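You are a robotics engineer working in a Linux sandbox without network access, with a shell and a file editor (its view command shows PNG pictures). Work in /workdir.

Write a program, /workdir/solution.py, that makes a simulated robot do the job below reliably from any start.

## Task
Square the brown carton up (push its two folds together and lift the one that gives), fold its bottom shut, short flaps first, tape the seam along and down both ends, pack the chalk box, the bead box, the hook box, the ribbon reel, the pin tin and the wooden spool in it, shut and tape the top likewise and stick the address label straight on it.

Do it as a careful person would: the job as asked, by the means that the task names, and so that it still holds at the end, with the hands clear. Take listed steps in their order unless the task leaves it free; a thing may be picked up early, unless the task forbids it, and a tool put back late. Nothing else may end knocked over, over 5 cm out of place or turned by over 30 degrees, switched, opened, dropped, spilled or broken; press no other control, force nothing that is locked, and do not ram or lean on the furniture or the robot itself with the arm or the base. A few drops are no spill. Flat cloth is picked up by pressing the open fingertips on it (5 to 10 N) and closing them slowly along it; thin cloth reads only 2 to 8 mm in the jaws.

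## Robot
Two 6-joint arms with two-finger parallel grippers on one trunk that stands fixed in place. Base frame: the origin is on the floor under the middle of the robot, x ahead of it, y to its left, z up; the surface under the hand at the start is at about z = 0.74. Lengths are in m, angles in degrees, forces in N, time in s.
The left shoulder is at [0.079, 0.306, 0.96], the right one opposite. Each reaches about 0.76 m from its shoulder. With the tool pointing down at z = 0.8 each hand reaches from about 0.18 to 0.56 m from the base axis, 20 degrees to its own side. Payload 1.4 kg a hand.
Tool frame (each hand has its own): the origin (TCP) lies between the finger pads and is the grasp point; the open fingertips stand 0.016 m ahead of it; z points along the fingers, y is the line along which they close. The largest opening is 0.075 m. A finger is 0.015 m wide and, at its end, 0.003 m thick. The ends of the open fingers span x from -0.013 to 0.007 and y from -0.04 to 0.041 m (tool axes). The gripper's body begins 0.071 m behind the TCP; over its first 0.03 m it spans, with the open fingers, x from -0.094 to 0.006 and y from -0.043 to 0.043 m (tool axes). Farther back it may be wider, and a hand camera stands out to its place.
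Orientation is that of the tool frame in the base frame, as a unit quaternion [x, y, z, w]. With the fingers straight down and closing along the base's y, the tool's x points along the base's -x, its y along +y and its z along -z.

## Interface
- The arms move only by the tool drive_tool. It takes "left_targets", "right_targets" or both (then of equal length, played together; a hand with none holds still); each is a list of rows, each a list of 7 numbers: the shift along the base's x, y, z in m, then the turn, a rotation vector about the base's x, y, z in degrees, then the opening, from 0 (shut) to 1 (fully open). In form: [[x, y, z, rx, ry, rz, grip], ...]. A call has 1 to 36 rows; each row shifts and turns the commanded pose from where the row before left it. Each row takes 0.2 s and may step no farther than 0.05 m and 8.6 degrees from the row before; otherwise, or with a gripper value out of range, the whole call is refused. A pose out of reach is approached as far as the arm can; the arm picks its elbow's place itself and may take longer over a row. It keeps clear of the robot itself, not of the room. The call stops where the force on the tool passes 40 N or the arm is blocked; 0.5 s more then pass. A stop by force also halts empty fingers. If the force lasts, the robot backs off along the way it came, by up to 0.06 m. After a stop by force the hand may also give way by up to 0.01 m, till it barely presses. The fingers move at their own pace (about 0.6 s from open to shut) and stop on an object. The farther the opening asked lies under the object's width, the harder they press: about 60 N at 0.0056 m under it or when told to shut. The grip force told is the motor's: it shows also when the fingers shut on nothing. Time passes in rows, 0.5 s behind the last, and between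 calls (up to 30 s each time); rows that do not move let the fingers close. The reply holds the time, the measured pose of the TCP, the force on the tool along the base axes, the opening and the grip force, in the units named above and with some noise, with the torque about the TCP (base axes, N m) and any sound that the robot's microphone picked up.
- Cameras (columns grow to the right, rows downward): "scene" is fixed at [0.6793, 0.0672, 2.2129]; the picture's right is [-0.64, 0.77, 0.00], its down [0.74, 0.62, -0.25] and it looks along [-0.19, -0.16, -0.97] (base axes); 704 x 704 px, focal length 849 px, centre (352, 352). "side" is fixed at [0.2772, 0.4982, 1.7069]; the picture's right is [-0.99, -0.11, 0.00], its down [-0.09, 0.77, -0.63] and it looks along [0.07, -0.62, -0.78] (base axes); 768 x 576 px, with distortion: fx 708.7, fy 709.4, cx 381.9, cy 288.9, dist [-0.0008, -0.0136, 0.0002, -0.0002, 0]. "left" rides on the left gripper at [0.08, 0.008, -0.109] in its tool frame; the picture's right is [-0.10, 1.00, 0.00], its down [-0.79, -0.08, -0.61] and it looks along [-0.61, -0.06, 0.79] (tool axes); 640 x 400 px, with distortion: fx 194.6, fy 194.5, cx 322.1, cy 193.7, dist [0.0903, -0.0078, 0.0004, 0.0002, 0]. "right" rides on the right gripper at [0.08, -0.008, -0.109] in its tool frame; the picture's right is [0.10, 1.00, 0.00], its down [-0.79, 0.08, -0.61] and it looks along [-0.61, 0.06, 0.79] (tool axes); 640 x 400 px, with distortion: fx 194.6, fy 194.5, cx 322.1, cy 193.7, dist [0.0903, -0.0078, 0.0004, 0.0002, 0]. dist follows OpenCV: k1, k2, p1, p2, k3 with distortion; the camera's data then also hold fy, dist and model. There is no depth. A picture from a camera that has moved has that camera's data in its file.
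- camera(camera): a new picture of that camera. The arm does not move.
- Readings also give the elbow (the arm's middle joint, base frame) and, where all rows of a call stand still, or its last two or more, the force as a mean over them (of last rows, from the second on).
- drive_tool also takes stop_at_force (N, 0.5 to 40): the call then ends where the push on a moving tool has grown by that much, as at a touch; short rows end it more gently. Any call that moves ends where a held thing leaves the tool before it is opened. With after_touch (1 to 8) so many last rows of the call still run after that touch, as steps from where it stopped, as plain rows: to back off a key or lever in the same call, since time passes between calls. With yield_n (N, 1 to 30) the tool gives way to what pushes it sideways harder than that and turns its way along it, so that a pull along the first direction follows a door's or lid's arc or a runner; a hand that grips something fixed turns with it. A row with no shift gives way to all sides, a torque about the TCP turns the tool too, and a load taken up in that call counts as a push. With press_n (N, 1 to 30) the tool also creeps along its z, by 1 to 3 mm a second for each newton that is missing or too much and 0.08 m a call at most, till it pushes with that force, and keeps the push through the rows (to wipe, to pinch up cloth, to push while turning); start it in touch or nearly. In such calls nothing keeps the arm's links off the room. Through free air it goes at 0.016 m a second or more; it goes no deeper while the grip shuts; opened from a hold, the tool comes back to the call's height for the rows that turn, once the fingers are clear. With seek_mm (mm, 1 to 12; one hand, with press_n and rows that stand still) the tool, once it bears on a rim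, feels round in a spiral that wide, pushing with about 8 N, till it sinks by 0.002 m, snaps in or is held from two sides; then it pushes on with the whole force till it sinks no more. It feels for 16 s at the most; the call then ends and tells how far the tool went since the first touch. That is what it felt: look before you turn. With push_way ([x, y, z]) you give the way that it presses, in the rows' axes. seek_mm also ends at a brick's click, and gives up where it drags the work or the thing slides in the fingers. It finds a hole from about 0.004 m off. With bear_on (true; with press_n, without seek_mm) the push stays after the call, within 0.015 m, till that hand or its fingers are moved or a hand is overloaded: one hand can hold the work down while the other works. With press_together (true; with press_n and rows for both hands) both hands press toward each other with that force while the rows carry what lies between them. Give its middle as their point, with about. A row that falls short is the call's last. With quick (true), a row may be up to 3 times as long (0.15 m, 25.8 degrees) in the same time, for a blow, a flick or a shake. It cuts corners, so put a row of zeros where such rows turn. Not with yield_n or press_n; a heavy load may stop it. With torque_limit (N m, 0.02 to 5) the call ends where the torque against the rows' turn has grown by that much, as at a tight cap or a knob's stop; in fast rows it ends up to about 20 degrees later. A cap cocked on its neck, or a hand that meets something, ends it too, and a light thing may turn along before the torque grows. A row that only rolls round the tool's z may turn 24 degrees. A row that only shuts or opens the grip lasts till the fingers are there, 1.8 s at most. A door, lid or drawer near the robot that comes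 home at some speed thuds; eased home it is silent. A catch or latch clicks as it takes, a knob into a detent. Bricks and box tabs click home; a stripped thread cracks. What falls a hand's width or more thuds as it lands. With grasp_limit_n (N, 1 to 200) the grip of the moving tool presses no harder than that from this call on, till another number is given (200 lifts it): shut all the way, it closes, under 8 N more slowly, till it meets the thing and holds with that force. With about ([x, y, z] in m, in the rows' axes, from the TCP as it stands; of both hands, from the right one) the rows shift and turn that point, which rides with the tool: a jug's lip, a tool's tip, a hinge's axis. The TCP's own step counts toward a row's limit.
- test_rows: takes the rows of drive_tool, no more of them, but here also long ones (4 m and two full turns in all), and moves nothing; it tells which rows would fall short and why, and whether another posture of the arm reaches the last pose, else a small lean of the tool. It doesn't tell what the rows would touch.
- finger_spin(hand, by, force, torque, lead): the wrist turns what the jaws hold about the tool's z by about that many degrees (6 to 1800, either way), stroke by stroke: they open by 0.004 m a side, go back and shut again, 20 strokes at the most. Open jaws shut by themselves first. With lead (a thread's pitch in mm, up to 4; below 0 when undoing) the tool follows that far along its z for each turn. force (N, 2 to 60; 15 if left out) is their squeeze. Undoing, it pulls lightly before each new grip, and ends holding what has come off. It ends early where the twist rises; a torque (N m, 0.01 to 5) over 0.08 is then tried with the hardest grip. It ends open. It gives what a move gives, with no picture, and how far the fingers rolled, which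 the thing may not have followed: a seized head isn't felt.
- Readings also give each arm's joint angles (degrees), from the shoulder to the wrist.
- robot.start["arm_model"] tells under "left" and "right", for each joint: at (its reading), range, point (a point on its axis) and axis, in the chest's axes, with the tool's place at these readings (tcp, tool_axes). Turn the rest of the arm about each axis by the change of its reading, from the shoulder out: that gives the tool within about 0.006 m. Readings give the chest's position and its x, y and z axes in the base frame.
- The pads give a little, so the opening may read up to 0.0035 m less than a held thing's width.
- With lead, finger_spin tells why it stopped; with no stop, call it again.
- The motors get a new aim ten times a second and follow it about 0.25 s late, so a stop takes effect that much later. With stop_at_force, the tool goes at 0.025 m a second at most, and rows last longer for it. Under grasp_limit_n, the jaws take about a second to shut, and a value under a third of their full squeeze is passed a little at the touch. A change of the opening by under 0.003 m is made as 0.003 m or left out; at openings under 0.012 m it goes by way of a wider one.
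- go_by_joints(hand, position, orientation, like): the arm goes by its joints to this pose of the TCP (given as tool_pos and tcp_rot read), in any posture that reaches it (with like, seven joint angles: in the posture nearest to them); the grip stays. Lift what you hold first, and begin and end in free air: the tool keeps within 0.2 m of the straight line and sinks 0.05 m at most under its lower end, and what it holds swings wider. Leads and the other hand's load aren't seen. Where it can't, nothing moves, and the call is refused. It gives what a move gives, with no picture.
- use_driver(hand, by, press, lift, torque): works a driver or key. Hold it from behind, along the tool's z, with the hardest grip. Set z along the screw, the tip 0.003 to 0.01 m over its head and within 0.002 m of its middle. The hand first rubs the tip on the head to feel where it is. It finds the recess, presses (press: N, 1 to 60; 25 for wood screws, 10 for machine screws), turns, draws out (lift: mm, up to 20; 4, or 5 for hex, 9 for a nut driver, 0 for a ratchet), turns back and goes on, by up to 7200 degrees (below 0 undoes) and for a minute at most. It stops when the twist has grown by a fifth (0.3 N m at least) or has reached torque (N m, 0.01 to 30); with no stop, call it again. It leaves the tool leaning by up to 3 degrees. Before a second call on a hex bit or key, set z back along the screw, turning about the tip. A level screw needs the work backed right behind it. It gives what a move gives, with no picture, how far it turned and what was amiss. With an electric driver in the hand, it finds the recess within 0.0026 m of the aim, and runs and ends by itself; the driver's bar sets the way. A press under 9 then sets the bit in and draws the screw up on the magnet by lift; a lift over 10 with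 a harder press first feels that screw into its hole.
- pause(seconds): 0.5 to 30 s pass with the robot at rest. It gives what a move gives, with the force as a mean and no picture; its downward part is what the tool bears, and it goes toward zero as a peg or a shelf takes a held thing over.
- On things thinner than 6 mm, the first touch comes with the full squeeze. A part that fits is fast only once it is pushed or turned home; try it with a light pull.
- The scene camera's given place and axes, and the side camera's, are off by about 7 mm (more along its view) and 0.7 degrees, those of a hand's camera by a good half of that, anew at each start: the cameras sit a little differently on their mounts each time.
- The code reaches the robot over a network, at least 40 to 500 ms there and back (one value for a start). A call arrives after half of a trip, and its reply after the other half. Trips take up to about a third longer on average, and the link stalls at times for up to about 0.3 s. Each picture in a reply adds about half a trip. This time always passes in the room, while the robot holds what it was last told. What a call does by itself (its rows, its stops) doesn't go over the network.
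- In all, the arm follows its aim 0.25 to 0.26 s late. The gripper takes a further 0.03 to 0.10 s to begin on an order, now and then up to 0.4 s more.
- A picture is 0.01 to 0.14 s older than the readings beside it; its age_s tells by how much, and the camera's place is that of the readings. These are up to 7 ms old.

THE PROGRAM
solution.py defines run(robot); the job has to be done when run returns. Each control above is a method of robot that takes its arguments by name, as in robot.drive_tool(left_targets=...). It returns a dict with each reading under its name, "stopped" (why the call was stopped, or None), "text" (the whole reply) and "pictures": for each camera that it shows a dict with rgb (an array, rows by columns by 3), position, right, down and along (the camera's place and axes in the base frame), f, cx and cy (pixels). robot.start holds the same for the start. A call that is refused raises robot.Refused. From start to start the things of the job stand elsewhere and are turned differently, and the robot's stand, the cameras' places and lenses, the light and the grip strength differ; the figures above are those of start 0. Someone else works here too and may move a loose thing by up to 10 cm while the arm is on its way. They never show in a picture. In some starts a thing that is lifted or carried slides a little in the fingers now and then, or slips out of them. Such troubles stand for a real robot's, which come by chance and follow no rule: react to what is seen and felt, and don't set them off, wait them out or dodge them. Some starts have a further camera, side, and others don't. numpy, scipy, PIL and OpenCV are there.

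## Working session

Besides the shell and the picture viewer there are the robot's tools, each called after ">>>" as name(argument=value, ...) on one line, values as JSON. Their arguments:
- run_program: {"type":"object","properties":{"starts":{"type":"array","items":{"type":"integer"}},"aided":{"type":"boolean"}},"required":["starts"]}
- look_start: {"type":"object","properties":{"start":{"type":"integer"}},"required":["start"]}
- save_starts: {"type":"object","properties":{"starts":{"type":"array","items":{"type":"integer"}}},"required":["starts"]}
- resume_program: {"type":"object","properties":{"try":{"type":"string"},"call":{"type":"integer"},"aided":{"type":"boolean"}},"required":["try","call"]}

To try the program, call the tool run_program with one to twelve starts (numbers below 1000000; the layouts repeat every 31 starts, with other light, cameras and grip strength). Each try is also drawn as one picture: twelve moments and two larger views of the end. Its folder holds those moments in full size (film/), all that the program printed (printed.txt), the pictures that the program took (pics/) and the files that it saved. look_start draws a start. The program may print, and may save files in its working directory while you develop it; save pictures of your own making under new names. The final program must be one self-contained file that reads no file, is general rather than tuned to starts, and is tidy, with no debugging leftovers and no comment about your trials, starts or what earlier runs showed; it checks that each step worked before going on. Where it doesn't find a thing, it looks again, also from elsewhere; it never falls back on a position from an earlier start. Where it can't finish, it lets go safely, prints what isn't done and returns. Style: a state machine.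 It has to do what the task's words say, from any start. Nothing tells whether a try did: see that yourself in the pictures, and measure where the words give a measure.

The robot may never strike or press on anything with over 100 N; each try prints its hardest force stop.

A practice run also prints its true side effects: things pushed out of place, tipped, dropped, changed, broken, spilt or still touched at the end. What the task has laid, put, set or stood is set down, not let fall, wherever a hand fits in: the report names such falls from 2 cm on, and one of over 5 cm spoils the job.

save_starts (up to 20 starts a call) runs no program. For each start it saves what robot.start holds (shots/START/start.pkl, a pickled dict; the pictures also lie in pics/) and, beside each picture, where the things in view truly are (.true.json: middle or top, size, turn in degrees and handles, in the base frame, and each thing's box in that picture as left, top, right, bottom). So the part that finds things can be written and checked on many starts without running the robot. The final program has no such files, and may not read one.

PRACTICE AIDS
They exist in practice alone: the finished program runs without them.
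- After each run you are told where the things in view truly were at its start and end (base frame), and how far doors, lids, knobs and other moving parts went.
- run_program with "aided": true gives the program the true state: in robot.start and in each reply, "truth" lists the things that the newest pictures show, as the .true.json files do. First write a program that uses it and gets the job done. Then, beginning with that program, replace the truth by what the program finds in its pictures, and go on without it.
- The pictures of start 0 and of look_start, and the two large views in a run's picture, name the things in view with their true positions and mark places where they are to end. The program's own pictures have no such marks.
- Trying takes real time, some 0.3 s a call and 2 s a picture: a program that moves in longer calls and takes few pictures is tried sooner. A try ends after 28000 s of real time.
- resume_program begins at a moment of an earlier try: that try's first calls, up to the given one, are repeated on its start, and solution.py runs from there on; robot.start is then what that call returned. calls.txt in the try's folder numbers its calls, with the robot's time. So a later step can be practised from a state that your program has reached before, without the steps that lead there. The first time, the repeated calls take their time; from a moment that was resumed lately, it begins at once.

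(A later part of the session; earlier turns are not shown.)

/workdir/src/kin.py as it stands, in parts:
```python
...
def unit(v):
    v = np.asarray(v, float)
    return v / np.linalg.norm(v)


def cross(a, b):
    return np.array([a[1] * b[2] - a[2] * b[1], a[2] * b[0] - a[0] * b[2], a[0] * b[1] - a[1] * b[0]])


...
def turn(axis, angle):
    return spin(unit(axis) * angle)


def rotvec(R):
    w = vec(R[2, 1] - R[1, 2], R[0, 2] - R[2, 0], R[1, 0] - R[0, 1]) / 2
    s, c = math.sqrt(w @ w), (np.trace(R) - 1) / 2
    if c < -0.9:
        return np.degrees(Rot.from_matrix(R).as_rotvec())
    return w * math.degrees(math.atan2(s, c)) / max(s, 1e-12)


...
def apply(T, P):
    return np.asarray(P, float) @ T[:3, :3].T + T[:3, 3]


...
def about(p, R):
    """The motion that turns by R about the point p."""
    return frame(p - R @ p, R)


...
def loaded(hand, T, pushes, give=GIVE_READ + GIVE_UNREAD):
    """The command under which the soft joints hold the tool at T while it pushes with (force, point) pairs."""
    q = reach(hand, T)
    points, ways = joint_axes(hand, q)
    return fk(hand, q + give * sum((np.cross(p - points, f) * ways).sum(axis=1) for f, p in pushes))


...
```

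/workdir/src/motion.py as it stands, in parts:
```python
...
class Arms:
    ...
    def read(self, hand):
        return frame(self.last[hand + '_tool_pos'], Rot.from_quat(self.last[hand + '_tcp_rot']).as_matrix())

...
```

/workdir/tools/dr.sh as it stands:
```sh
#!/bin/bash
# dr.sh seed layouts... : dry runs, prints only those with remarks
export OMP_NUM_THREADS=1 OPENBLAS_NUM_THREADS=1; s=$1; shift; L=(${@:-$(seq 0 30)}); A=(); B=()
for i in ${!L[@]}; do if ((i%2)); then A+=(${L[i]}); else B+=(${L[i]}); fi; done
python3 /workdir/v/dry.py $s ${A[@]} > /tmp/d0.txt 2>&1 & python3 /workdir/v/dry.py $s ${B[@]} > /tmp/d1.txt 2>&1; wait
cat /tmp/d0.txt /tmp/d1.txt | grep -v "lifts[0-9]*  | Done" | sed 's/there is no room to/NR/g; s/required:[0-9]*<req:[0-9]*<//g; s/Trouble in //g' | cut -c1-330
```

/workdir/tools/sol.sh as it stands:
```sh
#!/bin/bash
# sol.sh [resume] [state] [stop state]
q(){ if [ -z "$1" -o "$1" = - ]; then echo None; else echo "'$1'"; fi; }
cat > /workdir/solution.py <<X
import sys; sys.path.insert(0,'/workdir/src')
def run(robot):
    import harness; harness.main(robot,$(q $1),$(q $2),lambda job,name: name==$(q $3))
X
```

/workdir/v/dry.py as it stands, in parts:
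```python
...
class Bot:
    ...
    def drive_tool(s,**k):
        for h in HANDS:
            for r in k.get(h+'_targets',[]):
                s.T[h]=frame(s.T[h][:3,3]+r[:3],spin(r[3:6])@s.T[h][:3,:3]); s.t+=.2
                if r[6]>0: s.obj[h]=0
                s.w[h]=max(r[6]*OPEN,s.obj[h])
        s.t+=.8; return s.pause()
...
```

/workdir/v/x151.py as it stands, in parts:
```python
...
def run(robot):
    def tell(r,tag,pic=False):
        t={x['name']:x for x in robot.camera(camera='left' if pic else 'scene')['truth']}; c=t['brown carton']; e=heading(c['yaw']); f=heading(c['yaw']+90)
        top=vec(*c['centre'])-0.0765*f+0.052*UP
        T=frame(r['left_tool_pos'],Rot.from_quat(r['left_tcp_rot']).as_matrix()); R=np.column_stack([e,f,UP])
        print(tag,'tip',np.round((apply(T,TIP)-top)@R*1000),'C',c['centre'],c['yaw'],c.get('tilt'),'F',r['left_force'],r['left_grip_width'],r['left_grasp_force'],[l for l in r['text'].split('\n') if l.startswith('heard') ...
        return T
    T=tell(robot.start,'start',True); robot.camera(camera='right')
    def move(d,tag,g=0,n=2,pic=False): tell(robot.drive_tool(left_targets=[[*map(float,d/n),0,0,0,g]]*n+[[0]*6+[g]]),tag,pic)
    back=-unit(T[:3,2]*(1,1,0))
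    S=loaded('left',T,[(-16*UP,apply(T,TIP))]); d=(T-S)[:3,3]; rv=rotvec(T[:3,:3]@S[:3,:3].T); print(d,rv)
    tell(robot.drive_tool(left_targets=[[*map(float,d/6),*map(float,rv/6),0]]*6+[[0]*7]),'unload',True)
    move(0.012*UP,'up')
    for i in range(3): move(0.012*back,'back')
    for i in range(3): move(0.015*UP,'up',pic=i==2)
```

```bash
cd /workdir && python3 - <<'EOF'
s=open('v/x151.py').read()
s=s[:s.index("    back=")]+'''    S=loaded('left',T,[(-16*UP,apply(T,TIP))])
    def to(G,tag,n=4,pic=False):
        nonlocal S
        d=(G-S)[:3,3]; rv=rotvec(G[:3,:3]@S[:3,:3].T); S=G
        tell(robot.drive_tool(left_targets=[[*map(float,d/n),*map(float,rv/n),0]]*n+[[0]*7]),tag,pic)
    tip=apply(T,TIP); U=about(tip,turn(unit(cross(UP,T[:3,2])),14))@T; print(U[:3,2],T[:3,2])
    to(loaded('left',U,[(-9*UP,tip)]),'pitch')
    to(U,'unload')
    for i in range(4): move(0.012*UP,'up')
'''
open('v/x151.py','w').write(s)
EOF
cp v/x151.py solution.py
```

```text
(no output)
```

>>> resume_program(try="114_start151", call=766, aided=true)

```text
start 151: the program ran to its end; ended at 1344 s after 14 calls; force stops 0; side effects: np carton front top is still touched; np gun is still touched; picture: runs/120_start151/film.png
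truly, at the start (base frame, m): brown carton middle [0.375, -0.284, 0.742], turned -80.0 degrees; chalk box middle [0.374, -0.006, 0.752], turned -87.0 degrees; brown carton inside top [0.331, -0.292, 0.818], turned -80.0 degrees; bead box middle [0.617, -0.08, 0.757], turned 79.0 degrees; hook box middle [0.275, -0.058, 0.75], turned -86.0 degrees; ribbon reel middle [0.357, 0.083, 0.754], turned 62.0 degrees; pin tin middle [0.604, 0.063, 0.753], turned 79.0 degrees; wooden spool middle [0.474, 0.105, 0.76], turned -60.0 degrees; address label middle [0.486, -0.062, 0.815], turned -85.0 degrees; cone holder middle [0.293, 0.362, 0.757], turned -92.0 degrees; cone holder middle [0.291, 0.302, 0.757], turned -92.0 degrees; brown carton left bottom flap middle [0.285, -0.265, 0.748], turned to 0.0 degrees (shut 90.0, open 0.0); brown carton left wall middle [0.368, -0.25, 0.748], turned to 2.0 degrees (shut 90.0, open 0.0); felt pad middle [0.296, 0.438, 0.744], turned -92.0 degrees; brown carton front bottom flap middle [0.287, -0.3, 0.742], turned to 0.0 degrees (shut 90.0, open 0.0); thread guide bar middle [0.382, 0.399, 0.746], turned -92.0 degrees
truly, at the end (base frame, m): brown carton middle [0.528, -0.27, 0.792], turned -59.0 degrees; address label middle [0.486, -0.062, 0.815], turned -85.0 degrees; brown carton left top flap middle [0.426, -0.248, 0.839], turned to 90.0 degrees (shut 90.0, open 0.0); red tape gun middle [0.452, -0.295, 1.076], turned -58.0 degrees; brown carton left wall middle [0.405, -0.215, 0.792], turned to 88.7 degrees (shut 90.0, open 0.0); brown carton front top flap middle [0.496, -0.29, 0.843], turned to 90.3 degrees (shut 90.0, open 0.0); brown carton left bottom flap middle [0.426, -0.248, 0.745], turned to 89.7 degrees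 (shut 90.0, open 0.0); brown carton back top flap middle [0.431, -0.332, 0.843], turned to 90.2 degrees (shut 90.0, open 0.0); label feeder middle [0.512, -0.059, 0.777], turned -85.0 degrees; brown carton front bottom flap middle [0.496, -0.29, 0.742], turned to 90.0 degrees (shut 90.0, open 0.0); brown carton back wall middle [0.398, -0.352, 0.792], turned to 91.3 degrees (shut 90.0, open 0.0); brown carton right top flap middle [0.501, -0.374, 0.839], turned to 90.0 degrees (shut 90.0, open 0.0); brown carton right wall middle [0.521, -0.407, 0.792], turned to 88.7 degrees (shut 90.0, open 0.0); spool rod middle [0.464, 0.181, 0.794], turned -92.0 degrees; spool rod middle [0.506, 0.179, 0.794], turned -92.0 degrees; spool rod middle [0.422, 0.182, 0.794], turned -92.0 degrees
truly, parts that move: brown carton left bottom flap turns from 90 (shut) to 0 (open) degrees: 0 at the start, 0 to 89.7 on the way, 89.7 at the end; brown carton left wall turns from 90 (shut) to 0 (open) degrees: 2 at the start, 2 to 88.7 on the way, 88.7 at the end; brown carton front bottom flap turns from 90 (shut) to 0 (open) degrees: 0 at the start, 0 to 90 on the way, 90 at the end; brown carton left top flap turns from 90 (shut) to 0 (open) degrees: 90 at the start, 90 to 90 on the way, 90 at the end; brown carton front top flap turns from 90 (shut) to 0 (open) degrees: 90.3 at the start, 90.3 to 90.3 on the way, 90.3 at the end; brown carton back top flap turns from 90 (shut) to 0 (open) degrees: 90.3 at the start, 90.2 to 90.3 on the way, 90.2 at the end; brown carton right top flap turns from 90 (shut) to 0 (open) degrees: 90 at the start, 90 to 90 on the way, 90 at the end; brown carton back wall turns from 90 (shut) to 0 (open) degrees: 91.3 at the start, 91.3 to 91.3 on the way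, 91.3 at the end
start tip [-66.  40.   8.] C [0.529, -0.271, 0.792] -59.0 90 F [0.2, 1.2, 20.2] 0.0 45.9 []
[-0.072 -0.857 -0.51 ] [-0.08  -0.955 -0.287]
pitch tip [-63.  52.  17.] C [0.529, -0.271, 0.792] -59.0 90 F [2.8, 0.3, 12.1] 0.0 45.0 []
unload tip [-64.  47.  16.] C [0.529, -0.271, 0.792] -59.0 90 F [1.6, -1.5, 10.1] 0.0 45.3 []
up tip [-71.  47.  18.] C [0.529, -0.271, 0.792] -59.0 90 F [1.3, -0.7, 7.0] 0.0 45.2 []
up tip [-76.  45.  19.] C [0.529, -0.271, 0.792] -59.0 90 F [1.7, -1.9, 4.9] 0.0 45.5 []
up tip [-85.  42.  20.] C [0.528, -0.27, 0.792] -59.0 90 F [0.5, -0.5, 2.0] 0.0 45.2 []
up tip [-88.  41.  16.] C [0.528, -0.27, 0.792] -59.0 90 F [-0.4, 1.3, 0.0] 0.0 45.5 []
```

```bash
cd /workdir && sed -i "s/for i in range(4): move(0.012\*UP,'up')/for i in range(5): move(0.024*UP,'up')/" v/x151.py && cp v/x151.py solution.py
```

```text
(no output)
```

>>> resume_program(try="114_start151", call=766, aided=true)

```text
start 151: the program ran to its end; ended at 1345 s after 16 calls; force stops 0; side effects: np gun is still touched; picture: runs/121_start151/film.png
truly, at the start (base frame, m): brown carton middle [0.375, -0.284, 0.742], turned -80.0 degrees; chalk box middle [0.374, -0.006, 0.752], turned -87.0 degrees; brown carton inside top [0.331, -0.292, 0.818], turned -80.0 degrees; bead box middle [0.617, -0.08, 0.757], turned 79.0 degrees; hook box middle [0.275, -0.058, 0.75], turned -86.0 degrees; ribbon reel middle [0.357, 0.083, 0.754], turned 62.0 degrees; pin tin middle [0.604, 0.063, 0.753], turned 79.0 degrees; wooden spool middle [0.474, 0.105, 0.76], turned -60.0 degrees; address label middle [0.486, -0.062, 0.815], turned -85.0 degrees; cone holder middle [0.293, 0.362, 0.757], turned -92.0 degrees; cone holder middle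 [0.291, 0.302, 0.757], turned -92.0 degrees; brown carton left bottom flap middle [0.285, -0.265, 0.748], turned to 0.0 degrees (shut 90.0, open 0.0); brown carton left wall middle [0.368, -0.25, 0.748], turned to 2.0 degrees (shut 90.0, open 0.0); felt pad middle [0.296, 0.438, 0.744], turned -92.0 degrees; brown carton front bottom flap middle [0.287, -0.3, 0.742], turned to 0.0 degrees (shut 90.0, open 0.0); thread guide bar middle [0.382, 0.399, 0.746], turned -92.0 degrees
truly, at the end (base frame, m): brown carton middle [0.526, -0.267, 0.792], turned -58.0 degrees; address label middle [0.486, -0.062, 0.815], turned -85.0 degrees; red tape gun middle [0.452, -0.295, 1.076], turned -58.0 degrees; brown carton left top flap middle [0.424, -0.246, 0.839], turned to 90.0 degrees (shut 90.0, open 0.0); brown carton left wall middle [0.403, -0.214, 0.792], turned to 88.7 degrees (shut 90.0, open 0.0); brown carton front top flap middle [0.494, -0.287, 0.843], turned to 90.3 degrees (shut 90.0, open 0.0); brown carton left bottom flap middle [0.424, -0.246, 0.745], turned to 89.7 degrees (shut 90.0, open 0.0); brown carton back top flap middle [0.43, -0.33, 0.843], turned to 90.3 degrees (shut 90.0, open 0.0); label feeder middle [0.512, -0.059, 0.777], turned -85.0 degrees; brown carton front bottom flap middle [0.494, -0.287, 0.742], turned to 90.0 degrees (shut 90.0, open 0.0); brown carton back wall middle [0.397, -0.351, 0.792], turned to 91.3 degrees (shut 90.0, open 0.0); brown carton right top flap middle [0.5, -0.372, 0.839], turned to 90.0 degrees (shut 90.0, open 0.0); brown carton right wall middle [0.521, -0.404, 0.792], turned to 88.7 degrees (shut 90.0, open 0.0); spool rod middle [0.464, 0.181, 0.794], turned -92.0 degrees; spool rod middle [0.422,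 0.182, 0.794], turned -92.0 degrees; spool rod middle [0.506, 0.179, 0.794], turned -92.0 degrees
truly, parts that move: brown carton left bottom flap turns from 90 (shut) to 0 (open) degrees: 0 at the start, 0 to 89.7 on the way, 89.7 at the end; brown carton left wall turns from 90 (shut) to 0 (open) degrees: 2 at the start, 2 to 88.7 on the way, 88.7 at the end; brown carton front bottom flap turns from 90 (shut) to 0 (open) degrees: 0 at the start, 0 to 90 on the way, 90 at the end; brown carton left top flap turns from 90 (shut) to 0 (open) degrees: 90 at the start, 90 to 90 on the way, 90 at the end; brown carton front top flap turns from 90 (shut) to 0 (open) degrees: 90.3 at the start, 90.3 to 90.3 on the way, 90.3 at the end; brown carton back top flap turns from 90 (shut) to 0 (open) degrees: 90.3 at the start, 90.3 to 90.3 on the way, 90.3 at the end; brown carton right top flap turns from 90 (shut) to 0 (open) degrees: 90 at the start, 90 to 90 on the way, 90 at the end; brown carton back wall turns from 90 (shut) to 0 (open) degrees: 91.3 at the start, 91.3 to 91.3 on the way, 91.3 at the end
start tip [-66.  40.   8.] C [0.529, -0.271, 0.792] -59.0 90 F [0.2, 1.2, 20.2] 0.0 45.9 []
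[-0.072 -0.857 -0.51 ] [-0.08  -0.955 -0.287]
pitch tip [-63.  52.  17.] C [0.529, -0.271, 0.792] -59.0 90 F [2.8, 0.3, 12.1] 0.0 45.0 []
unload tip [-64.  47.  16.] C [0.529, -0.271, 0.792] -59.0 90 F [1.6, -1.5, 10.1] 0.0 45.3 []
up tip [-78.  42.  16.] C [0.526, -0.267, 0.792] -58.0 90 F [0.0, -0.9, 3.5] 0.0 45.2 []
up tip [-79.  42.  16.] C [0.526, -0.267, 0.792] -58.0 90 F [-0.1, -1.6, 2.5] 0.0 45.5 []
up tip [-86.  44.  18.] C [0.526, -0.267, 0.792] -58.0 90 F [0.1, -0.3, -0.6] 0.0 45.3 []
up tip [-89.  43.  26.] C [0.526, -0.267, 0.792] -58.0 90 F [0.0, 0.4, -1.6] 0.0 45.5 []
up tip [-89.  43.  40.] C [0.526, -0.267, 0.792] -58.0 90 F [0.5, -0.7, -0.3] 0.0 45.3 []
```

```bash
cd /workdir && cp bak/solution117.py solution.py && tools/dr.sh 3 $(seq 0 2 30) && tools/sol.sh - - && cat solution.py | head -20
```

```text
10 t1295 cpu16 lifts11 turn the carton over 2 | Done.
22 t1306 cpu18 lifts11 turn the carton over 2 | Done.
30 t1399 cpu20 lifts11 nowatch; turn the carton over 3 | Done.
4 t1297 cpu15 lifts10 turn the carton over 1 | Done.
8 t1420 cpu25 lifts12 turn the carton over 3 | Done.
import sys; sys.path.insert(0,'/workdir/src')
def run(robot):
    import harness; harness.main(robot,None,None,lambda job,name: name==None)
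```

>>> run_program(starts=[147,149,150,154,156,157,158,159,160,161,162], aided=true)

```text
start 147: the program ran to its end; ended at 1303 s after 823 calls; force stops 0; side effects: none; picture: runs/122_start147/film.png
truly, at the start (base frame, m): brown carton middle [0.438, -0.199, 0.742], turned -82.0 degrees; chalk box middle [0.273, -0.028, 0.752], turned -43.0 degrees; brown carton inside top [0.394, -0.206, 0.818], turned -82.0 degrees; bead box middle [0.57, -0.027, 0.757], turned 166.0 degrees; hook box middle [0.414, 0.108, 0.75], turned 7.0 degrees; ribbon reel middle [0.327, 0.162, 0.754], turned 151.0 degrees; pin tin middle [0.356, -0.003, 0.753], turned 164.0 degrees; wooden spool middle [0.502, 0.126, 0.76], turned 105.0 degrees; address label middle [0.579, 0.086, 0.815], turned -91.0 degrees; brown carton left bottom flap middle [0.349, -0.177, 0.748], turned to 0.0 degrees (shut 90.0, open 0.0); cone holder middle [0.307, 0.438, 0.757], turned -93.0 degrees; cone holder middle [0.304, 0.378, 0.757], turned -93.0 degrees; brown carton front bottom flap middle [0.351, -0.212, 0.742], turned to 0.0 degrees (shut 90.0, open 0.0); cone holder middle [0.301, 0.318, 0.757], turned -93.0 degrees; felt pad middle [0.311, 0.513, 0.744], turned -93.0 degrees; brown carton left wall middle [0.433, -0.164, 0.748], turned to 2.0 degrees (shut 90.0, open 0.0)
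truly, at the end (base frame, m): brown carton middle [0.534, -0.171, 0.792], turned -52.0 degrees; chalk box middle [0.54, -0.241, 0.759], turned 118.0 degrees; brown carton inside top [0.473, -0.218, 0.748], turned -52.0 degrees; bead box middle [0.505, -0.192, 0.76], turned -58.0 degrees; hook box middle [0.463, -0.145, 0.757], turned -47.0 degrees; ribbon reel middle [0.427, -0.19, 0.761], turned 139.0 degrees; wooden spool middle [0.455, -0.233, 0.764], turned -152.0 degrees; address label middle [0.449, -0.233, 0.845], turned -143.0 degrees; cone holder middle [0.307, 0.438, 0.757], turned -93.0 degrees; cone holder middle [0.304, 0.378, 0.757], turned -93.0 degrees; spool rod middle [0.391, 0.258, 0.794], turned -93.0 degrees; cone holder middle [0.301, 0.318, 0.757], turned -93.0 degrees; felt pad middle [0.311, 0.513, 0.744], turned -93.0 degrees; thread guide bar middle [0.397, 0.473, 0.746], turned -93.0 degrees; spool rod middle [0.433, 0.256, 0.794], turned -93.0 degrees; cone holder middle [0.298, 0.258, 0.757], turned -93.0 degrees
truly, parts that move: brown carton left bottom flap turns from 90 (shut) to 0 (open) degrees: 0 at the start, -0.6 to 164 on the way, 89.7 at the end; brown carton front bottom flap turns from 90 (shut) to 0 (open) degrees: 0 at the start, -4.4 to 90.3 on the way, 90 at the end; brown carton left wall turns from 90 (shut) to 0 (open) degrees: 2 at the start, 2 to 90.1 on the way, 88.6 at the end; brown carton back bottom flap turns from 90 (shut) to 0 (open) degrees: 0 at the start, -10.3 to 90.3 on the way, 90 at the end; brown carton left top flap turns from 90 (shut) to 0 (open) degrees: 0 at the start, -0.2 to 146.5 on the way, 90 at the end; brown carton front top flap turns from 90 (shut) to 0 (open) degrees: 0 at the start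, -1.2 to 90.3 on the way, 90.2 at the end; brown carton back wall turns from 90 (shut) to 0 (open) degrees: 178 at the start, 89.9 to 178 on the way, 91.4 at the end; brown carton back top flap turns from 90 (shut) to 0 (open) degrees: 0 at the start, -0.8 to 90.4 on the way, 90.3 at the end
@820 Done.
END call 823 t1302 cpu61 mem217 [0.534,

start 149: the program ran to its end; ended at 1772 s after 1106 calls; force stops 0; side effects: none; picture: runs/122_start149/film.png
truly, at the start (base frame, m): brown carton middle [0.489, -0.055, 0.742], turned -66.0 degrees; chalk box middle [0.451, 0.167, 0.752], turned -71.0 degrees; brown carton inside top [0.448, -0.073, 0.818], turned -66.0 degrees; bead box middle [0.582, 0.135, 0.757], turned 122.0 degrees; hook box middle [0.48, 0.274, 0.75], turned 143.0 degrees; ribbon reel middle [0.356, 0.239, 0.754], turned 36.0 degrees; pin tin middle [0.681, 0.046, 0.753], turned -151.0 degrees; wooden spool middle [0.404, 0.338, 0.76], turned -3.0 degrees; address label middle [0.632, 0.291, 0.815], turned -55.0 degrees; spool rod middle [0.422, 0.414, 0.794], turned -83.0 degrees; cone holder middle [0.33, 0.399, 0.757], turned -83.0 degrees; spool rod middle [0.464, 0.419, 0.794], turned -83.0 degrees; brown carton left bottom flap middle [0.397, -0.058, 0.748], turned to 0.0 degrees (shut 90.0, open 0.0); brown carton front bottom flap middle [0.408, -0.092, 0.742], turned to 0.0 degrees (shut 90.0, open 0.0); cone holder middle [0.323, 0.458, 0.757], turned -83.0 degrees; spool rod middle [0.505, 0.424, 0.794], turned -83.0 degrees
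truly, at the end (base frame, m): brown carton middle [0.588, -0.128, 0.792], turned -47.0 degrees; chalk box middle [0.604, -0.201, 0.759], turned 123.0 degrees; brown carton inside top [0.532, -0.18, 0.748], turned -47.0 degrees; bead box middle [0.563, -0.152, 0.76], turned -50.0 degrees; hook box middle [0.513, -0.107, 0.757], turned 136.0 degrees; ribbon reel middle [0.48, -0.155, 0.761], turned -10.0 degrees; pin tin middle [0.551, -0.232, 0.76], turned -13.0 degrees; wooden spool middle [0.521, -0.202, 0.764], turned 97.0 degrees; address label middle [0.509, -0.203, 0.846], turned -137.0 degrees; spool rod middle [0.422, 0.414, 0.794], turned -83.0 degrees; spool rod middle [0.464, 0.419, 0.794], turned -83.0 degrees; cone holder middle [0.33, 0.399, 0.757], turned -83.0 degrees; cone holder middle [0.323, 0.458, 0.757], turned -83.0 degrees; cone holder middle [0.316, 0.518, 0.757], turned -83.0 degrees; spool rod middle [0.505, 0.424, 0.794], turned -83.0 degrees; cone holder middle [0.309, 0.577, 0.757], turned -83.0 degrees
truly, parts that move: brown carton left bottom flap turns from 90 (shut) to 0 (open) degrees: 0 at the start, -0.5 to 162.8 on the way, 89.7 at the end; brown carton front bottom flap turns from 90 (shut) to 0 (open) degrees: 0 at the start, -3.3 to 90.3 on the way, 90 at the end; brown carton left wall turns from 90 (shut) to 0 (open) degrees: 2 at the start, 2 to 90.8 on the way, 88.5 at the end; brown carton left top flap turns from 90 (shut) to 0 (open) degrees: 0 at the start, 0 to 146.5 on the way, 89.9 at the end; brown carton front top flap turns from 90 (shut) to 0 (open) degrees: 0 at the start, -2.2 to 89.3 on the way, 89.3 at the end; brown carton back bottom flap turns from 90 (shut) to 0 (open) degrees: 0 at the start, -1.8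 to 90.3 on the way, 90 at the end; brown carton back wall turns from 90 (shut) to 0 (open) degrees: 178 at the start, 89.2 to 178 on the way, 91.5 at the end; brown carton back top flap turns from 90 (shut) to 0 (open) degrees: 0 at the start, 0 to 90.3 on the way, 90.2 at the end
@93 square: the fold did not give
@501 fetch: the fingers missed the chalk box
@516 fetch: the chalk box is not where it was seen
@900 take_gun: stopped in row 9 (right hand): the held thing left the tool; the commanded pose is now the meas
@926 take_gun: the tape gun is not where it was seen
@1103 Done.
END call 1106 t1771 cpu96 mem263 [0.588,

start 150: the program ran to its end; ended at 1634 s after 861 calls; force stops 0; side effects: none; picture: runs/122_start150/film.png
truly, at the start (base frame, m): brown carton middle [0.514, -0.123, 0.742], turned -71.0 degrees; chalk box middle [0.561, 0.165, 0.752], turned -84.0 degrees; brown carton inside top [0.472, -0.137, 0.818], turned -71.0 degrees; bead box middle [0.672, 0.031, 0.757], turned 155.0 degrees; hook box middle [0.406, 0.134, 0.75], turned -99.0 degrees; ribbon reel middle [0.476, 0.052, 0.754], turned 141.0 degrees; pin tin middle [0.384, 0.023, 0.753], turned -94.0 degrees; wooden spool middle [0.425, 0.269, 0.76], turned -8.0 degrees; address label middle [0.646, 0.175, 0.815], turned -88.0 degrees; cone holder middle [0.403, 0.44, 0.757], turned -92.0 degrees; cone holder middle [0.405, 0.5, 0.757], turned -92.0 degrees; cone holder middle [0.4, 0.38, 0.757], turned -92.0 degrees; cone holder middle [0.398, 0.32, 0.757], turned -92.0 degrees; felt pad middle [0.408, 0.576, 0.744], turned -92.0 degrees; brown carton left bottom flap middle [0.422, -0.117, 0.748], turned to 0.0 degrees (shut 90.0, open 0.0); brown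 carton front bottom flap middle [0.43, -0.151, 0.742], turned to 0.0 degrees (shut 90.0, open 0.0)
truly, at the end (base frame, m): brown carton middle [0.627, -0.092, 0.792], turned -45.0 degrees; chalk box middle [0.641, -0.158, 0.759], turned 127.0 degrees; brown carton inside top [0.573, -0.146, 0.748], turned -45.0 degrees; bead box middle [0.601, -0.118, 0.76], turned 131.0 degrees; hook box middle [0.551, -0.076, 0.757], turned -39.0 degrees; ribbon reel middle [0.52, -0.124, 0.761], turned -51.0 degrees; pin tin middle [0.593, -0.197, 0.76], turned -95.0 degrees; wooden spool middle [0.56, -0.164, 0.764], turned 111.0 degrees; address label middle [0.553, -0.17, 0.845], turned -135.0 degrees; cone holder middle [0.403, 0.44, 0.757], turned -92.0 degrees; cone holder middle [0.4, 0.38, 0.757], turned -92.0 degrees; spool rod middle [0.491, 0.322, 0.794], turned -92.0 degrees; cone holder middle [0.405, 0.5, 0.757], turned -92.0 degrees; cone holder middle [0.398, 0.32, 0.757], turned -92.0 degrees; spool rod middle [0.533, 0.32, 0.794], turned -92.0 degrees; felt pad middle [0.408, 0.576, 0.744], turned -92.0 degrees
truly, parts that move: brown carton left bottom flap turns from 90 (shut) to 0 (open) degrees: 0 at the start, -0.9 to 164.8 on the way, 89.7 at the end; brown carton front bottom flap turns from 90 (shut) to 0 (open) degrees: 0 at the start, -4.3 to 90.3 on the way, 90 at the end; brown carton left wall turns from 90 (shut) to 0 (open) degrees: 2 at the start, 2 to 89.7 on the way, 89.1 at the end; brown carton left top flap turns from 90 (shut) to 0 (open) degrees: 0 at the start, -0.6 to 146.5 on the way, 89.9 at the end; brown carton front top flap turns from 90 (shut) to 0 (open) degrees: 0 at the start, -1.1 to 90.3 on the way, 90.2 at the end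; brown carton back bottom flap turns from 90 (shut) to 0 (open) degrees: 0 at the start, -1.5 to 90.3 on the way, 90 at the end; brown carton back wall turns from 90 (shut) to 0 (open) degrees: 178 at the start, 89.7 to 178 on the way, 90.9 at the end; brown carton back top flap turns from 90 (shut) to 0 (open) degrees: 0 at the start, -0.5 to 90.3 on the way, 90.2 at the end
@858 Done.
END call 861 t1632 cpu70 mem239 [0.627,

start 154: the program ran to its end; ended at 1556 s after 934 calls; force stops 0; side effects: none; picture: runs/122_start154/film.png
truly, at the start (base frame, m): brown carton middle [0.396, 0.016, 0.742], turned -75.0 degrees; chalk box middle [0.246, 0.202, 0.752], turned -35.0 degrees; brown carton inside top [0.353, 0.005, 0.818], turned -75.0 degrees; bead box middle [0.58, 0.086, 0.757], turned -12.0 degrees; hook box middle [0.347, 0.19, 0.75], turned -86.0 degrees; ribbon reel middle [0.233, 0.282, 0.754], turned -96.0 degrees; pin tin middle [0.199, 0.035, 0.753], turned 58.0 degrees; wooden spool middle [0.342, 0.312, 0.76], turned -119.0 degrees; address label middle [0.534, 0.233, 0.815], turned -78.0 degrees; brown carton left bottom flap middle [0.305, 0.028, 0.748], turned to 0.0 degrees (shut 90.0, open 0.0); brown carton front bottom flap middle [0.311, -0.007, 0.742], turned to 0.0 degrees (shut 90.0, open 0.0); brown carton back bottom flap middle [0.35, -0.152, 0.751], turned to 0.0 degrees (shut 90.0, open 0.0); brown carton left wall middle [0.387, 0.05, 0.748], turned to 2.0 degrees (shut 90.0, open 0.0); brown carton back wall middle [0.435, -0.129, 0.751], turned to 178.0 degrees (shut 90.0, open 0.0); brown carton left top flap middle [0.469, 0.072, 0.748], turned to 0.0 degrees (shut 90.0, open 0.0); spool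 rod middle [0.336, 0.39, 0.794], turned -86.0 degrees
truly, at the end (base frame, m): brown carton middle [0.583, -0.203, 0.792], turned -52.0 degrees; chalk box middle [0.591, -0.277, 0.759], turned 121.0 degrees; bead box middle [0.556, -0.223, 0.76], turned -56.0 degrees; hook box middle [0.513, -0.174, 0.757], turned 136.0 degrees; ribbon reel middle [0.479, -0.221, 0.761], turned -147.0 degrees; pin tin middle [0.539, -0.309, 0.76], turned 43.0 degrees; wooden spool middle [0.507, -0.268, 0.764], turned 10.0 degrees; address label middle [0.504, -0.27, 0.845], turned -143.0 degrees; spool rod middle [0.336, 0.39, 0.794], turned -86.0 degrees; spool rod middle [0.378, 0.393, 0.794], turned -86.0 degrees; spool rod middle [0.42, 0.396, 0.794], turned -86.0 degrees; thread mast middle [0.518, 0.402, 0.85], turned -86.0 degrees; spool rod middle [0.462, 0.398, 0.794], turned -86.0 degrees; cone holder middle [0.24, 0.439, 0.757], turned -86.0 degrees; cone holder middle [0.244, 0.379, 0.757], turned -86.0 degrees; rod block middle [0.431, 0.396, 0.754], turned -86.0 degrees
truly, parts that move: brown carton left bottom flap turns from 90 (shut) to 0 (open) degrees: 0 at the start, -1.2 to 162.6 on the way, 89.7 at the end; brown carton front bottom flap turns from 90 (shut) to 0 (open) degrees: 0 at the start, -6.5 to 90.3 on the way, 90 at the end; brown carton back bottom flap turns from 90 (shut) to 0 (open) degrees: 0 at the start, -2.4 to 90 on the way, 90 at the end; brown carton left wall turns from 90 (shut) to 0 (open) degrees: 2 at the start, 2 to 92.4 on the way, 88.5 at the end; brown carton back wall turns from 90 (shut) to 0 (open) degrees: 178 at the start, 87.6 to 178 on the way, 91.5 at the end; brown carton left top flap turns from 90 (shut) to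 0 (open) degrees: 0 at the start, 0 to 146.7 on the way, 89.9 at the end; brown carton front top flap turns from 90 (shut) to 0 (open) degrees: 0 at the start, -1.3 to 89.9 on the way, 89.8 at the end; brown carton back top flap turns from 90 (shut) to 0 (open) degrees: 0 at the start, -1 to 90.4 on the way, 90.2 at the end
@459 stow: stopped in row 13 (right hand): the held thing left the tool; the commanded pose is now the measure
@931 Done.
END call 934 t1556 cpu82 mem226 [0.583,

start 156: the program ran to its end; ended at 800 s after 449 calls; force stops 0; side effects: none; picture: runs/122_start156/film.png
truly, at the start (base frame, m): chalk box middle [0.403, -0.031, 0.752], turned 113.0 degrees; brown carton inside top [0.479, -0.195, 0.818], turned -98.0 degrees; bead box middle [0.48, -0.031, 0.757], turned -128.0 degrees; hook box middle [0.719, -0.178, 0.75], turned 111.0 degrees; ribbon reel middle [0.405, 0.104, 0.754], turned 177.0 degrees; pin tin middle [0.554, 0.05, 0.753], turned -111.0 degrees; wooden spool middle [0.687, 0.133, 0.76], turned 1.0 degrees; address label middle [0.739, 0.013, 0.815], turned -92.0 degrees; brown carton front bottom flap middle [0.436, -0.189, 0.742], turned to 0.0 degrees (shut 90.0, open 0.0); brown carton left bottom flap middle [0.445, -0.154, 0.748], turned to 0.0 degrees (shut 90.0, open 0.0); brown carton back bottom flap middle [0.414, -0.337, 0.751], turned to 0.0 degrees (shut 90.0, open 0.0); cone holder middle [0.447, 0.199, 0.757], turned -92.0 degrees; brown carton left wall middle [0.529, -0.167, 0.748], turned to 2.0 degrees (shut 90.0, open 0.0); brown carton back wall middle [0.502, -0.35, 0.751], turned to 178.0 degrees (shut 90.0, open 0.0); cone holder middle [0.449, 0.259, 0.757],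 turned -92.0 degrees; spool rod middle [0.54, 0.201, 0.794], turned -92.0 degrees
truly, at the end (base frame, m): brown carton middle [0.457, -0.309, 0.866], turned -51.0 degrees; chalk box middle [0.403, -0.031, 0.752], turned 113.0 degrees; brown carton inside top [0.517, -0.261, 0.911], turned -51.0 degrees; bead box middle [0.48, -0.029, 0.757], turned -128.0 degrees; hook box middle [0.449, 0.04, 0.75], turned 60.0 degrees; ribbon reel middle [0.405, 0.104, 0.754], turned 177.0 degrees; pin tin middle [0.554, 0.05, 0.753], turned -111.0 degrees; wooden spool middle [0.687, 0.133, 0.76], turned 1.0 degrees; address label middle [0.739, 0.013, 0.815], turned -92.0 degrees; brown carton front bottom flap middle [0.487, -0.285, 0.917], turned to 90.2 degrees (shut 90.0, open 0.0); brown carton left bottom flap middle [0.472, -0.205, 0.913], turned to 90.0 degrees (shut 90.0, open 0.0); cone holder middle [0.454, 0.379, 0.757], turned -92.0 degrees; cone holder middle [0.452, 0.319, 0.757], turned -92.0 degrees; felt pad middle [0.456, 0.455, 0.744], turned -92.0 degrees; brown carton back bottom flap middle [0.549, -0.239, 0.917], turned to 90.3 degrees (shut 90.0, open 0.0); brown carton left wall middle [0.448, -0.174, 0.866], turned to 88.7 degrees (shut 90.0, open 0.0)
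truly, parts that move: brown carton front bottom flap turns from 90 (shut) to 0 (open) degrees: 0 at the start, -2.6 to 90.3 on the way, 90.2 at the end; brown carton left bottom flap turns from 90 (shut) to 0 (open) degrees: 0 at the start, -0.5 to 164.3 on the way, 90 at the end; brown carton back bottom flap turns from 90 (shut) to 0 (open) degrees: 0 at the start, -2 to 90.3 on the way, 90.3 at the end; brown carton left wall turns from 90 (shut) to 0 (open) degrees: 2 at the start, 2 to 89.7 on the way, 88.7 at the end; brown carton back wall turns from 90 (shut) to 0 (open) degrees: 178 at the start, 90.3 to 178 on the way, 91.3 at the end; brown carton left top flap turns from 90 (shut) to 0 (open) degrees: 0 at the start, 0 to 0 on the way, 0 at the end; brown carton front top flap turns from 90 (shut) to 0 (open) degrees: 0 at the start, 0 to 1.6 on the way, 1.6 at the end; brown carton back top flap turns from 90 (shut) to 0 (open) degrees: 0 at the start, 0 to 0.8 on the way, 0.5 at the end
@354 turn_round: there is no room to turn the carton over
@365 turn_round: there is no room to turn the carton over
@376 turn_round: there is no room to turn the carton over
@387 turn_round: there is no room to turn the carton over
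@398 turn_round: there is no room to turn the carton over
@409 turn_round: there is no room to turn the carton over
@420 turn_round: there is no room to turn the carton over
@431 turn_round: there is no room to turn the carton over
@442 turn_round: there is no room to turn the carton over
@446 Not done: packing the chalk box, packing the bead box, packing the hook box, packing the ribbon reel, pac
END call 449 t799 cpu149 mem250 [0.457,

start 157: the program ran to its end; ended at 1214 s after 725 calls; force stops 0; side effects: np thread on the floor; picture: runs/122_start157/film.png
truly, at the start (base frame, m): brown carton middle [0.518, -0.082, 0.742], turned -93.0 degrees; chalk box middle [0.381, 0.085, 0.752], turned -139.0 degrees; brown carton inside top [0.473, -0.079, 0.818], turned -93.0 degrees; bead box middle [0.364, 0.241, 0.757], turned 169.0 degrees; hook box middle [0.539, 0.098, 0.75], turned 96.0 degrees; ribbon reel middle [0.349, 0.164, 0.754], turned -79.0 degrees; pin tin middle [0.465, 0.114, 0.753], turned 136.0 degrees; wooden spool middle [0.334, -0.084, 0.76], turned -111.0 degrees; address label middle [0.641, 0.16, 0.815], turned -82.0 degrees; brown carton front bottom flap middle [0.429, -0.077, 0.742], turned to 0.0 degrees (shut 90.0, open 0.0); brown carton back bottom flap middle [0.421, -0.227, 0.751], turned to 0.0 degrees (shut 90.0, open 0.0); brown carton left bottom flap middle [0.435, -0.042, 0.748], turned to 0.0 degrees (shut 90.0, open 0.0); brown carton back wall middle [0.51, -0.231, 0.751], turned to 178.0 degrees (shut 90.0, open 0.0); cone holder middle [0.347, 0.294, 0.757], turned -85.0 degrees; brown carton left wall middle [0.52, -0.047, 0.748], turned to 2.0 degrees (shut 90.0, open 0.0); spool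 rod middle [0.439, 0.307, 0.794], turned -85.0 degrees
truly, at the end (base frame, m): brown carton middle [0.501, -0.086, 0.792], turned -74.0 degrees; chalk box middle [0.481, -0.155, 0.759], turned 97.0 degrees; brown carton inside top [0.427, -0.107, 0.748], turned -74.0 degrees; bead box middle [0.465, -0.091, 0.761], turned -76.0 degrees; hook box middle [0.441, -0.036, 0.757], turned -67.0 degrees; ribbon reel middle [0.393, -0.067, 0.761], turned -107.0 degrees; pin tin middle [0.42, -0.163, 0.76], turned 48.0 degrees; wooden spool middle [0.804, -0.072, 0.018], turned -84.0 degrees; address label middle [0.641, 0.16, 0.815], turned -82.0 degrees; cone holder middle [0.337, 0.414, 0.757], turned -85.0 degrees; cone holder middle [0.331, 0.473, 0.757], turned -85.0 degrees; cone holder middle [0.342, 0.354, 0.757], turned -85.0 degrees; brown carton back top flap middle [0.355, -0.132, 0.881], turned to 1.5 degrees (shut 90.0, open 0.0); spool rod middle [0.439, 0.307, 0.794], turned -85.0 degrees; brown carton right top flap middle [0.459, -0.216, 0.877], turned to 0.1 degrees (shut 90.0, open 0.0); cone holder middle [0.347, 0.294, 0.757], turned -85.0 degrees
truly, parts that move: brown carton front bottom flap turns from 90 (shut) to 0 (open) degrees: 0 at the start, -5.1 to 90.3 on the way, 90.1 at the end; brown carton back bottom flap turns from 90 (shut) to 0 (open) degrees: 0 at the start, -1.9 to 90.3 on the way, 90.1 at the end; brown carton left bottom flap turns from 90 (shut) to 0 (open) degrees: 0 at the start, -0.9 to 161.3 on the way, 89.8 at the end; brown carton back wall turns from 90 (shut) to 0 (open) degrees: 178 at the start, 90.2 to 178 on the way, 91.4 at the end; brown carton left wall turns from 90 (shut) to 0 (open) degrees: 2 at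 the start, 2 to 89.8 on the way, 88.6 at the end; brown carton left top flap turns from 90 (shut) to 0 (open) degrees: 0 at the start, -5.8 to 1.5 on the way, -1.4 at the end; brown carton front top flap turns from 90 (shut) to 0 (open) degrees: 0 at the start, -1.5 to 3 on the way, -1.4 at the end; brown carton right bottom flap turns from 90 (shut) to 0 (open) degrees: -0 at the start, -0 to 163.6 on the way, 89.8 at the end
@468 fetch: the fingers missed the bead box
@491 fetch: the bead box is not where it was seen
@629 fetch: the wooden spool is not where it was seen
@643 fetch: the wooden spool is not where it was seen
@657 fetch: the wooden spool is not where it was seen
@671 fetch: the wooden spool is not where it was seen
@688 fetch: the wooden spool is not where it was seen
@702 fetch: the wooden spool is not where it was seen
@718 fetch: the wooden spool is not where it was seen
@722 Not done: packing the wooden spool, shutting and taping the top, sticking the label on, tidying up.
END call 725 t1214 cpu91 mem266 [0.501,

start 158: the program ran to its end; ended at 1924 s after 949 calls; force stops 1, the hardest at 44 N; side effects: none; picture: runs/122_start158/film.png
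truly, at the start (base frame, m): brown carton middle [0.465, -0.066, 0.742], turned -91.0 degrees; chalk box middle [0.454, 0.266, 0.752], turned 180.0 degrees; brown carton inside top [0.421, -0.065, 0.818], turned -91.0 degrees; bead box middle [0.54, 0.298, 0.757], turned -25.0 degrees; hook box middle [0.535, 0.102, 0.75], turned -29.0 degrees; ribbon reel middle [0.614, 0.076, 0.754], turned -4.0 degrees; pin tin middle [0.624, 0.286, 0.753], turned 172.0 degrees; wooden spool middle [0.437, 0.081, 0.76], turned 152.0 degrees; address label middle [0.651, 0.18, 0.815], turned -91.0 degrees; brown carton left bottom flap middle [0.381, -0.029, 0.748], turned to 0.0 degrees (shut 90.0, open 0.0); brown carton front bottom flap middle [0.376, -0.064, 0.742], turned to 0.0 degrees (shut 90.0, open 0.0); spool rod middle [0.45, 0.365, 0.794], turned -91.0 degrees; cone holder middle [0.357, 0.362, 0.757], turned -91.0 degrees; brown carton back bottom flap middle [0.373, -0.214, 0.751], turned to 0.0 degrees (shut 90.0, open 0.0); spool rod middle [0.492, 0.364, 0.794], turned -91.0 degrees; brown carton left wall middle [0.466, -0.031, 0.748], turned to 2.0 degrees (shut 90.0, open 0.0)
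truly, at the end (base frame, m): brown carton middle [0.534, -0.171, 0.792], turned -52.0 degrees; chalk box middle [0.542, -0.245, 0.759], turned -62.0 degrees; brown carton inside top [0.473, -0.218, 0.748], turned -52.0 degrees; bead box middle [0.507, -0.193, 0.76], turned -58.0 degrees; hook box middle [0.462, -0.139, 0.757], turned -40.0 degrees; ribbon reel middle [0.428, -0.19, 0.761], turned 96.0 degrees; pin tin middle [0.487, -0.271, 0.76], turned -155.0 degrees; wooden spool middle [0.453, -0.234, 0.764], turned -86.0 degrees; address label middle [0.45, -0.238, 0.845], turned -142.0 degrees; spool rod middle [0.45, 0.365, 0.794], turned -91.0 degrees; cone holder middle [0.359, 0.422, 0.757], turned -91.0 degrees; cone holder middle [0.357, 0.362, 0.757], turned -91.0 degrees; cone holder middle [0.36, 0.482, 0.757], turned -91.0 degrees; spool rod middle [0.492, 0.364, 0.794], turned -91.0 degrees; cone holder middle [0.361, 0.542, 0.757], turned -91.0 degrees; spool rod middle [0.534, 0.363, 0.794], turned -91.0 degrees
truly, parts that move: brown carton left bottom flap turns from 90 (shut) to 0 (open) degrees: 0 at the start, -1.9 to 166.4 on the way, 89.7 at the end; brown carton front bottom flap turns from 90 (shut) to 0 (open) degrees: 0 at the start, -6.1 to 90.4 on the way, 90 at the end; brown carton back bottom flap turns from 90 (shut) to 0 (open) degrees: 0 at the start, -3.3 to 90.3 on the way, 90 at the end; brown carton left wall turns from 90 (shut) to 0 (open) degrees: 2 at the start, 2 to 89.4 on the way, 88.4 at the end; brown carton back wall turns from 90 (shut) to 0 (open) degrees: 178 at the start, 90.6 to 178 on the way, 91.6 at the end; brown carton left top flap turns from 90 (shut) to 0 (open) degrees: 0 at the start, -0.6 to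 146.5 on the way, 89.9 at the end; brown carton front top flap turns from 90 (shut) to 0 (open) degrees: 0 at the start, -0.1 to 90.3 on the way, 90.2 at the end; brown carton back top flap turns from 90 (shut) to 0 (open) degrees: 0 at the start, -0.9 to 90.3 on the way, 90.2 at the end
@555 fetch: stopped in row 1 (left hand): the force on the tool passed its limit at 44 N (the readings are fro
@946 Done.
END call 949 t1922 cpu74 mem293 [0.534,

start 159: the program ran to its end; ended at 1756 s after 939 calls; force stops 1, the hardest at 40 N; side effects: none; picture: runs/122_start159/film.png
truly, at the start (base frame, m): brown carton middle [0.462, -0.152, 0.742], turned -56.0 degrees; chalk box middle [0.463, 0.058, 0.752], turned 127.0 degrees; brown carton inside top [0.426, -0.177, 0.818], turned -56.0 degrees; bead box middle [0.315, -0.027, 0.757], turned 112.0 degrees; hook box middle [0.557, 0.014, 0.75], turned -39.0 degrees; ribbon reel middle [0.345, 0.083, 0.754], turned -54.0 degrees; pin tin middle [0.42, 0.159, 0.753], turned 84.0 degrees; wooden spool middle [0.48, 0.148, 0.76], turned 174.0 degrees; address label middle [0.665, 0.027, 0.815], turned -64.0 degrees; cone holder middle [0.354, 0.41, 0.757], turned -91.0 degrees; brown carton left bottom flap middle [0.372, -0.17, 0.748], turned to 0.0 degrees (shut 90.0, open 0.0); cone holder middle [0.353, 0.35, 0.757], turned -91.0 degrees; felt pad middle [0.356, 0.486, 0.744], turned -91.0 degrees; brown carton front bottom flap middle [0.389, -0.202, 0.742], turned to 0.0 degrees (shut 90.0, open 0.0); brown carton left wall middle [0.443, -0.123, 0.748], turned to 2.0 degrees (shut 90.0, open 0.0); cone holder middle [0.351, 0.29, 0.757], turned -91.0 degrees
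truly, at the end (base frame, m): brown carton middle [0.556, -0.172, 0.792], turned -52.0 degrees; chalk box middle [0.564, -0.246, 0.759], turned -60.0 degrees; brown carton inside top [0.496, -0.22, 0.748], turned -52.0 degrees; bead box middle [0.529, -0.189, 0.76], turned 130.0 degrees; hook box middle [0.481, -0.141, 0.757], turned -39.0 degrees; ribbon reel middle [0.449, -0.192, 0.761], turned -72.0 degrees; pin tin middle [0.509, -0.274, 0.76], turned 101.0 degrees; wooden spool middle [0.48, -0.237, 0.764], turned -88.0 degrees; address label middle [0.476, -0.245, 0.845], turned -143.0 degrees; cone holder middle [0.354, 0.41, 0.757], turned -91.0 degrees; cone holder middle [0.353, 0.35, 0.757], turned -91.0 degrees; felt pad middle [0.356, 0.486, 0.744], turned -91.0 degrees; cone holder middle [0.351, 0.29, 0.757], turned -91.0 degrees; thread guide bar middle [0.443, 0.448, 0.746], turned -91.0 degrees; spool rod middle [0.443, 0.233, 0.794], turned -91.0 degrees; felt pad middle [0.358, 0.569, 0.744], turned -91.0 degrees
truly, parts that move: brown carton left bottom flap turns from 90 (shut) to 0 (open) degrees: 0 at the start, -1.1 to 164.1 on the way, 89.7 at the end; brown carton front bottom flap turns from 90 (shut) to 0 (open) degrees: 0 at the start, -2.4 to 90.3 on the way, 90 at the end; brown carton left wall turns from 90 (shut) to 0 (open) degrees: 2 at the start, 2 to 89.7 on the way, 87.9 at the end; brown carton left top flap turns from 90 (shut) to 0 (open) degrees: 0 at the start, -0.3 to 146.5 on the way, 89.9 at the end; brown carton front top flap turns from 90 (shut) to 0 (open) degrees: 0 at the start, -3.7 to 90.3 on the way, 90.2 at the end; brown carton back wall turns from 90 (shut) to 0 (open) degrees: 178 at the start, 90.2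 to 178 on the way, 92.1 at the end; brown carton back bottom flap turns from 90 (shut) to 0 (open) degrees: 0 at the start, -6.2 to 90.3 on the way, 90 at the end; brown carton back top flap turns from 90 (shut) to 0 (open) degrees: 0 at the start, -0.8 to 90.3 on the way, 90.2 at the end
@415 fetch: the fingers missed the bead box
@432 fetch: stopped in row 8 (right hand): the held thing left the tool; the commanded pose is now the measure
@529 fetch: stopped in row 6 (left hand): the held thing left the tool; the commanded pose is now the measured
@936 Done.
END call 939 t1754 cpu79 mem218 [0.556,

start 160: the program ran to its end; ended at 1554 s after 968 calls; force stops 0; side effects: none; picture: runs/122_start160/film.png
truly, at the start (base frame, m): brown carton middle [0.447, -0.19, 0.742], turned -91.0 degrees; chalk box middle [0.33, 0.073, 0.752], turned 42.0 degrees; brown carton inside top [0.402, -0.189, 0.818], turned -91.0 degrees; bead box middle [0.535, 0.138, 0.757], turned -88.0 degrees; hook box middle [0.371, -0.019, 0.75], turned -128.0 degrees; ribbon reel middle [0.392, 0.196, 0.754], turned 91.0 degrees; pin tin middle [0.503, -0.002, 0.753], turned -73.0 degrees; wooden spool middle [0.616, -0.055, 0.76], turned 162.0 degrees; address label middle [0.657, 0.072, 0.815], turned -93.0 degrees; brown carton left bottom flap middle [0.362, -0.153, 0.748], turned to 0.0 degrees (shut 90.0, open 0.0); brown carton front bottom flap middle [0.358, -0.188, 0.742], turned to 0.0 degrees (shut 90.0, open 0.0); brown carton left wall middle [0.447, -0.155, 0.748], turned to 2.0 degrees (shut 90.0, open 0.0); brown carton back bottom flap middle [0.355, -0.338, 0.751], turned to 0.0 degrees (shut 90.0, open 0.0); brown carton back wall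 middle [0.444, -0.34, 0.751], turned to 178.0 degrees (shut 90.0, open 0.0); cone holder middle [0.379, 0.443, 0.757], turned -93.0 degrees; cone holder middle [0.375, 0.383, 0.757], turned -93.0 degrees
truly, at the end (base frame, m): brown carton middle [0.547, -0.195, 0.792], turned -53.0 degrees; chalk box middle [0.554, -0.267, 0.759], turned -61.0 degrees; brown carton inside top [0.486, -0.242, 0.748], turned -53.0 degrees; bead box middle [0.521, -0.216, 0.76], turned -57.0 degrees; hook box middle [0.475, -0.168, 0.757], turned -46.0 degrees; ribbon reel middle [0.441, -0.215, 0.761], turned -129.0 degrees; pin tin middle [0.503, -0.299, 0.76], turned -129.0 degrees; wooden spool middle [0.467, -0.261, 0.764], turned -157.0 degrees; address label middle [0.462, -0.262, 0.845], turned -143.0 degrees; cone holder middle [0.375, 0.383, 0.757], turned -93.0 degrees; cone holder middle [0.379, 0.443, 0.757], turned -93.0 degrees; cone holder middle [0.372, 0.323, 0.757], turned -93.0 degrees; spool rod middle [0.462, 0.263, 0.794], turned -93.0 degrees; felt pad middle [0.383, 0.519, 0.744], turned -93.0 degrees; cone holder middle [0.369, 0.263, 0.757], turned -93.0 degrees; thread guide bar middle [0.469, 0.478, 0.746], turned -93.0 degrees
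truly, parts that move: brown carton left bottom flap turns from 90 (shut) to 0 (open) degrees: 0 at the start, -0.7 to 162.3 on the way, 89.7 at the end; brown carton front bottom flap turns from 90 (shut) to 0 (open) degrees: 0 at the start, -6 to 90.3 on the way, 90 at the end; brown carton left wall turns from 90 (shut) to 0 (open) degrees: 2 at the start, 2 to 89.1 on the way, 88.2 at the end; brown carton back bottom flap turns from 90 (shut) to 0 (open) degrees: 0 at the start, -6.6 to 90.3 on the way, 90 at the end; brown carton back wall turns from 90 (shut) to 0 (open) degrees: 178 at the start, 90.9 to 178 on the way, 91.8 at the end; brown carton left top flap turns from 90 (shut) to 0 (open) degrees: 0 at the start, -0.9 to 146.5 on the way, 89.9 at the end; brown carton front top flap turns from 90 (shut) to 0 (open) degrees: 0 at the start, -1 to 90.3 on the way, 90.2 at the end; brown carton back top flap turns from 90 (shut) to 0 (open) degrees: 0 at the start, -1.5 to 90.3 on the way, 90.2 at the end
@35 clear_bench: the fingers missed the wooden spool
@774 tape: the tape has not taken hold
@965 Done.
END call 968 t1554 cpu70 mem216 [0.547,

start 161: the program ran to its end; ended at 1762 s after 1074 calls; force stops 1, the hardest at 41 N; side effects: none; picture: runs/122_start161/film.png
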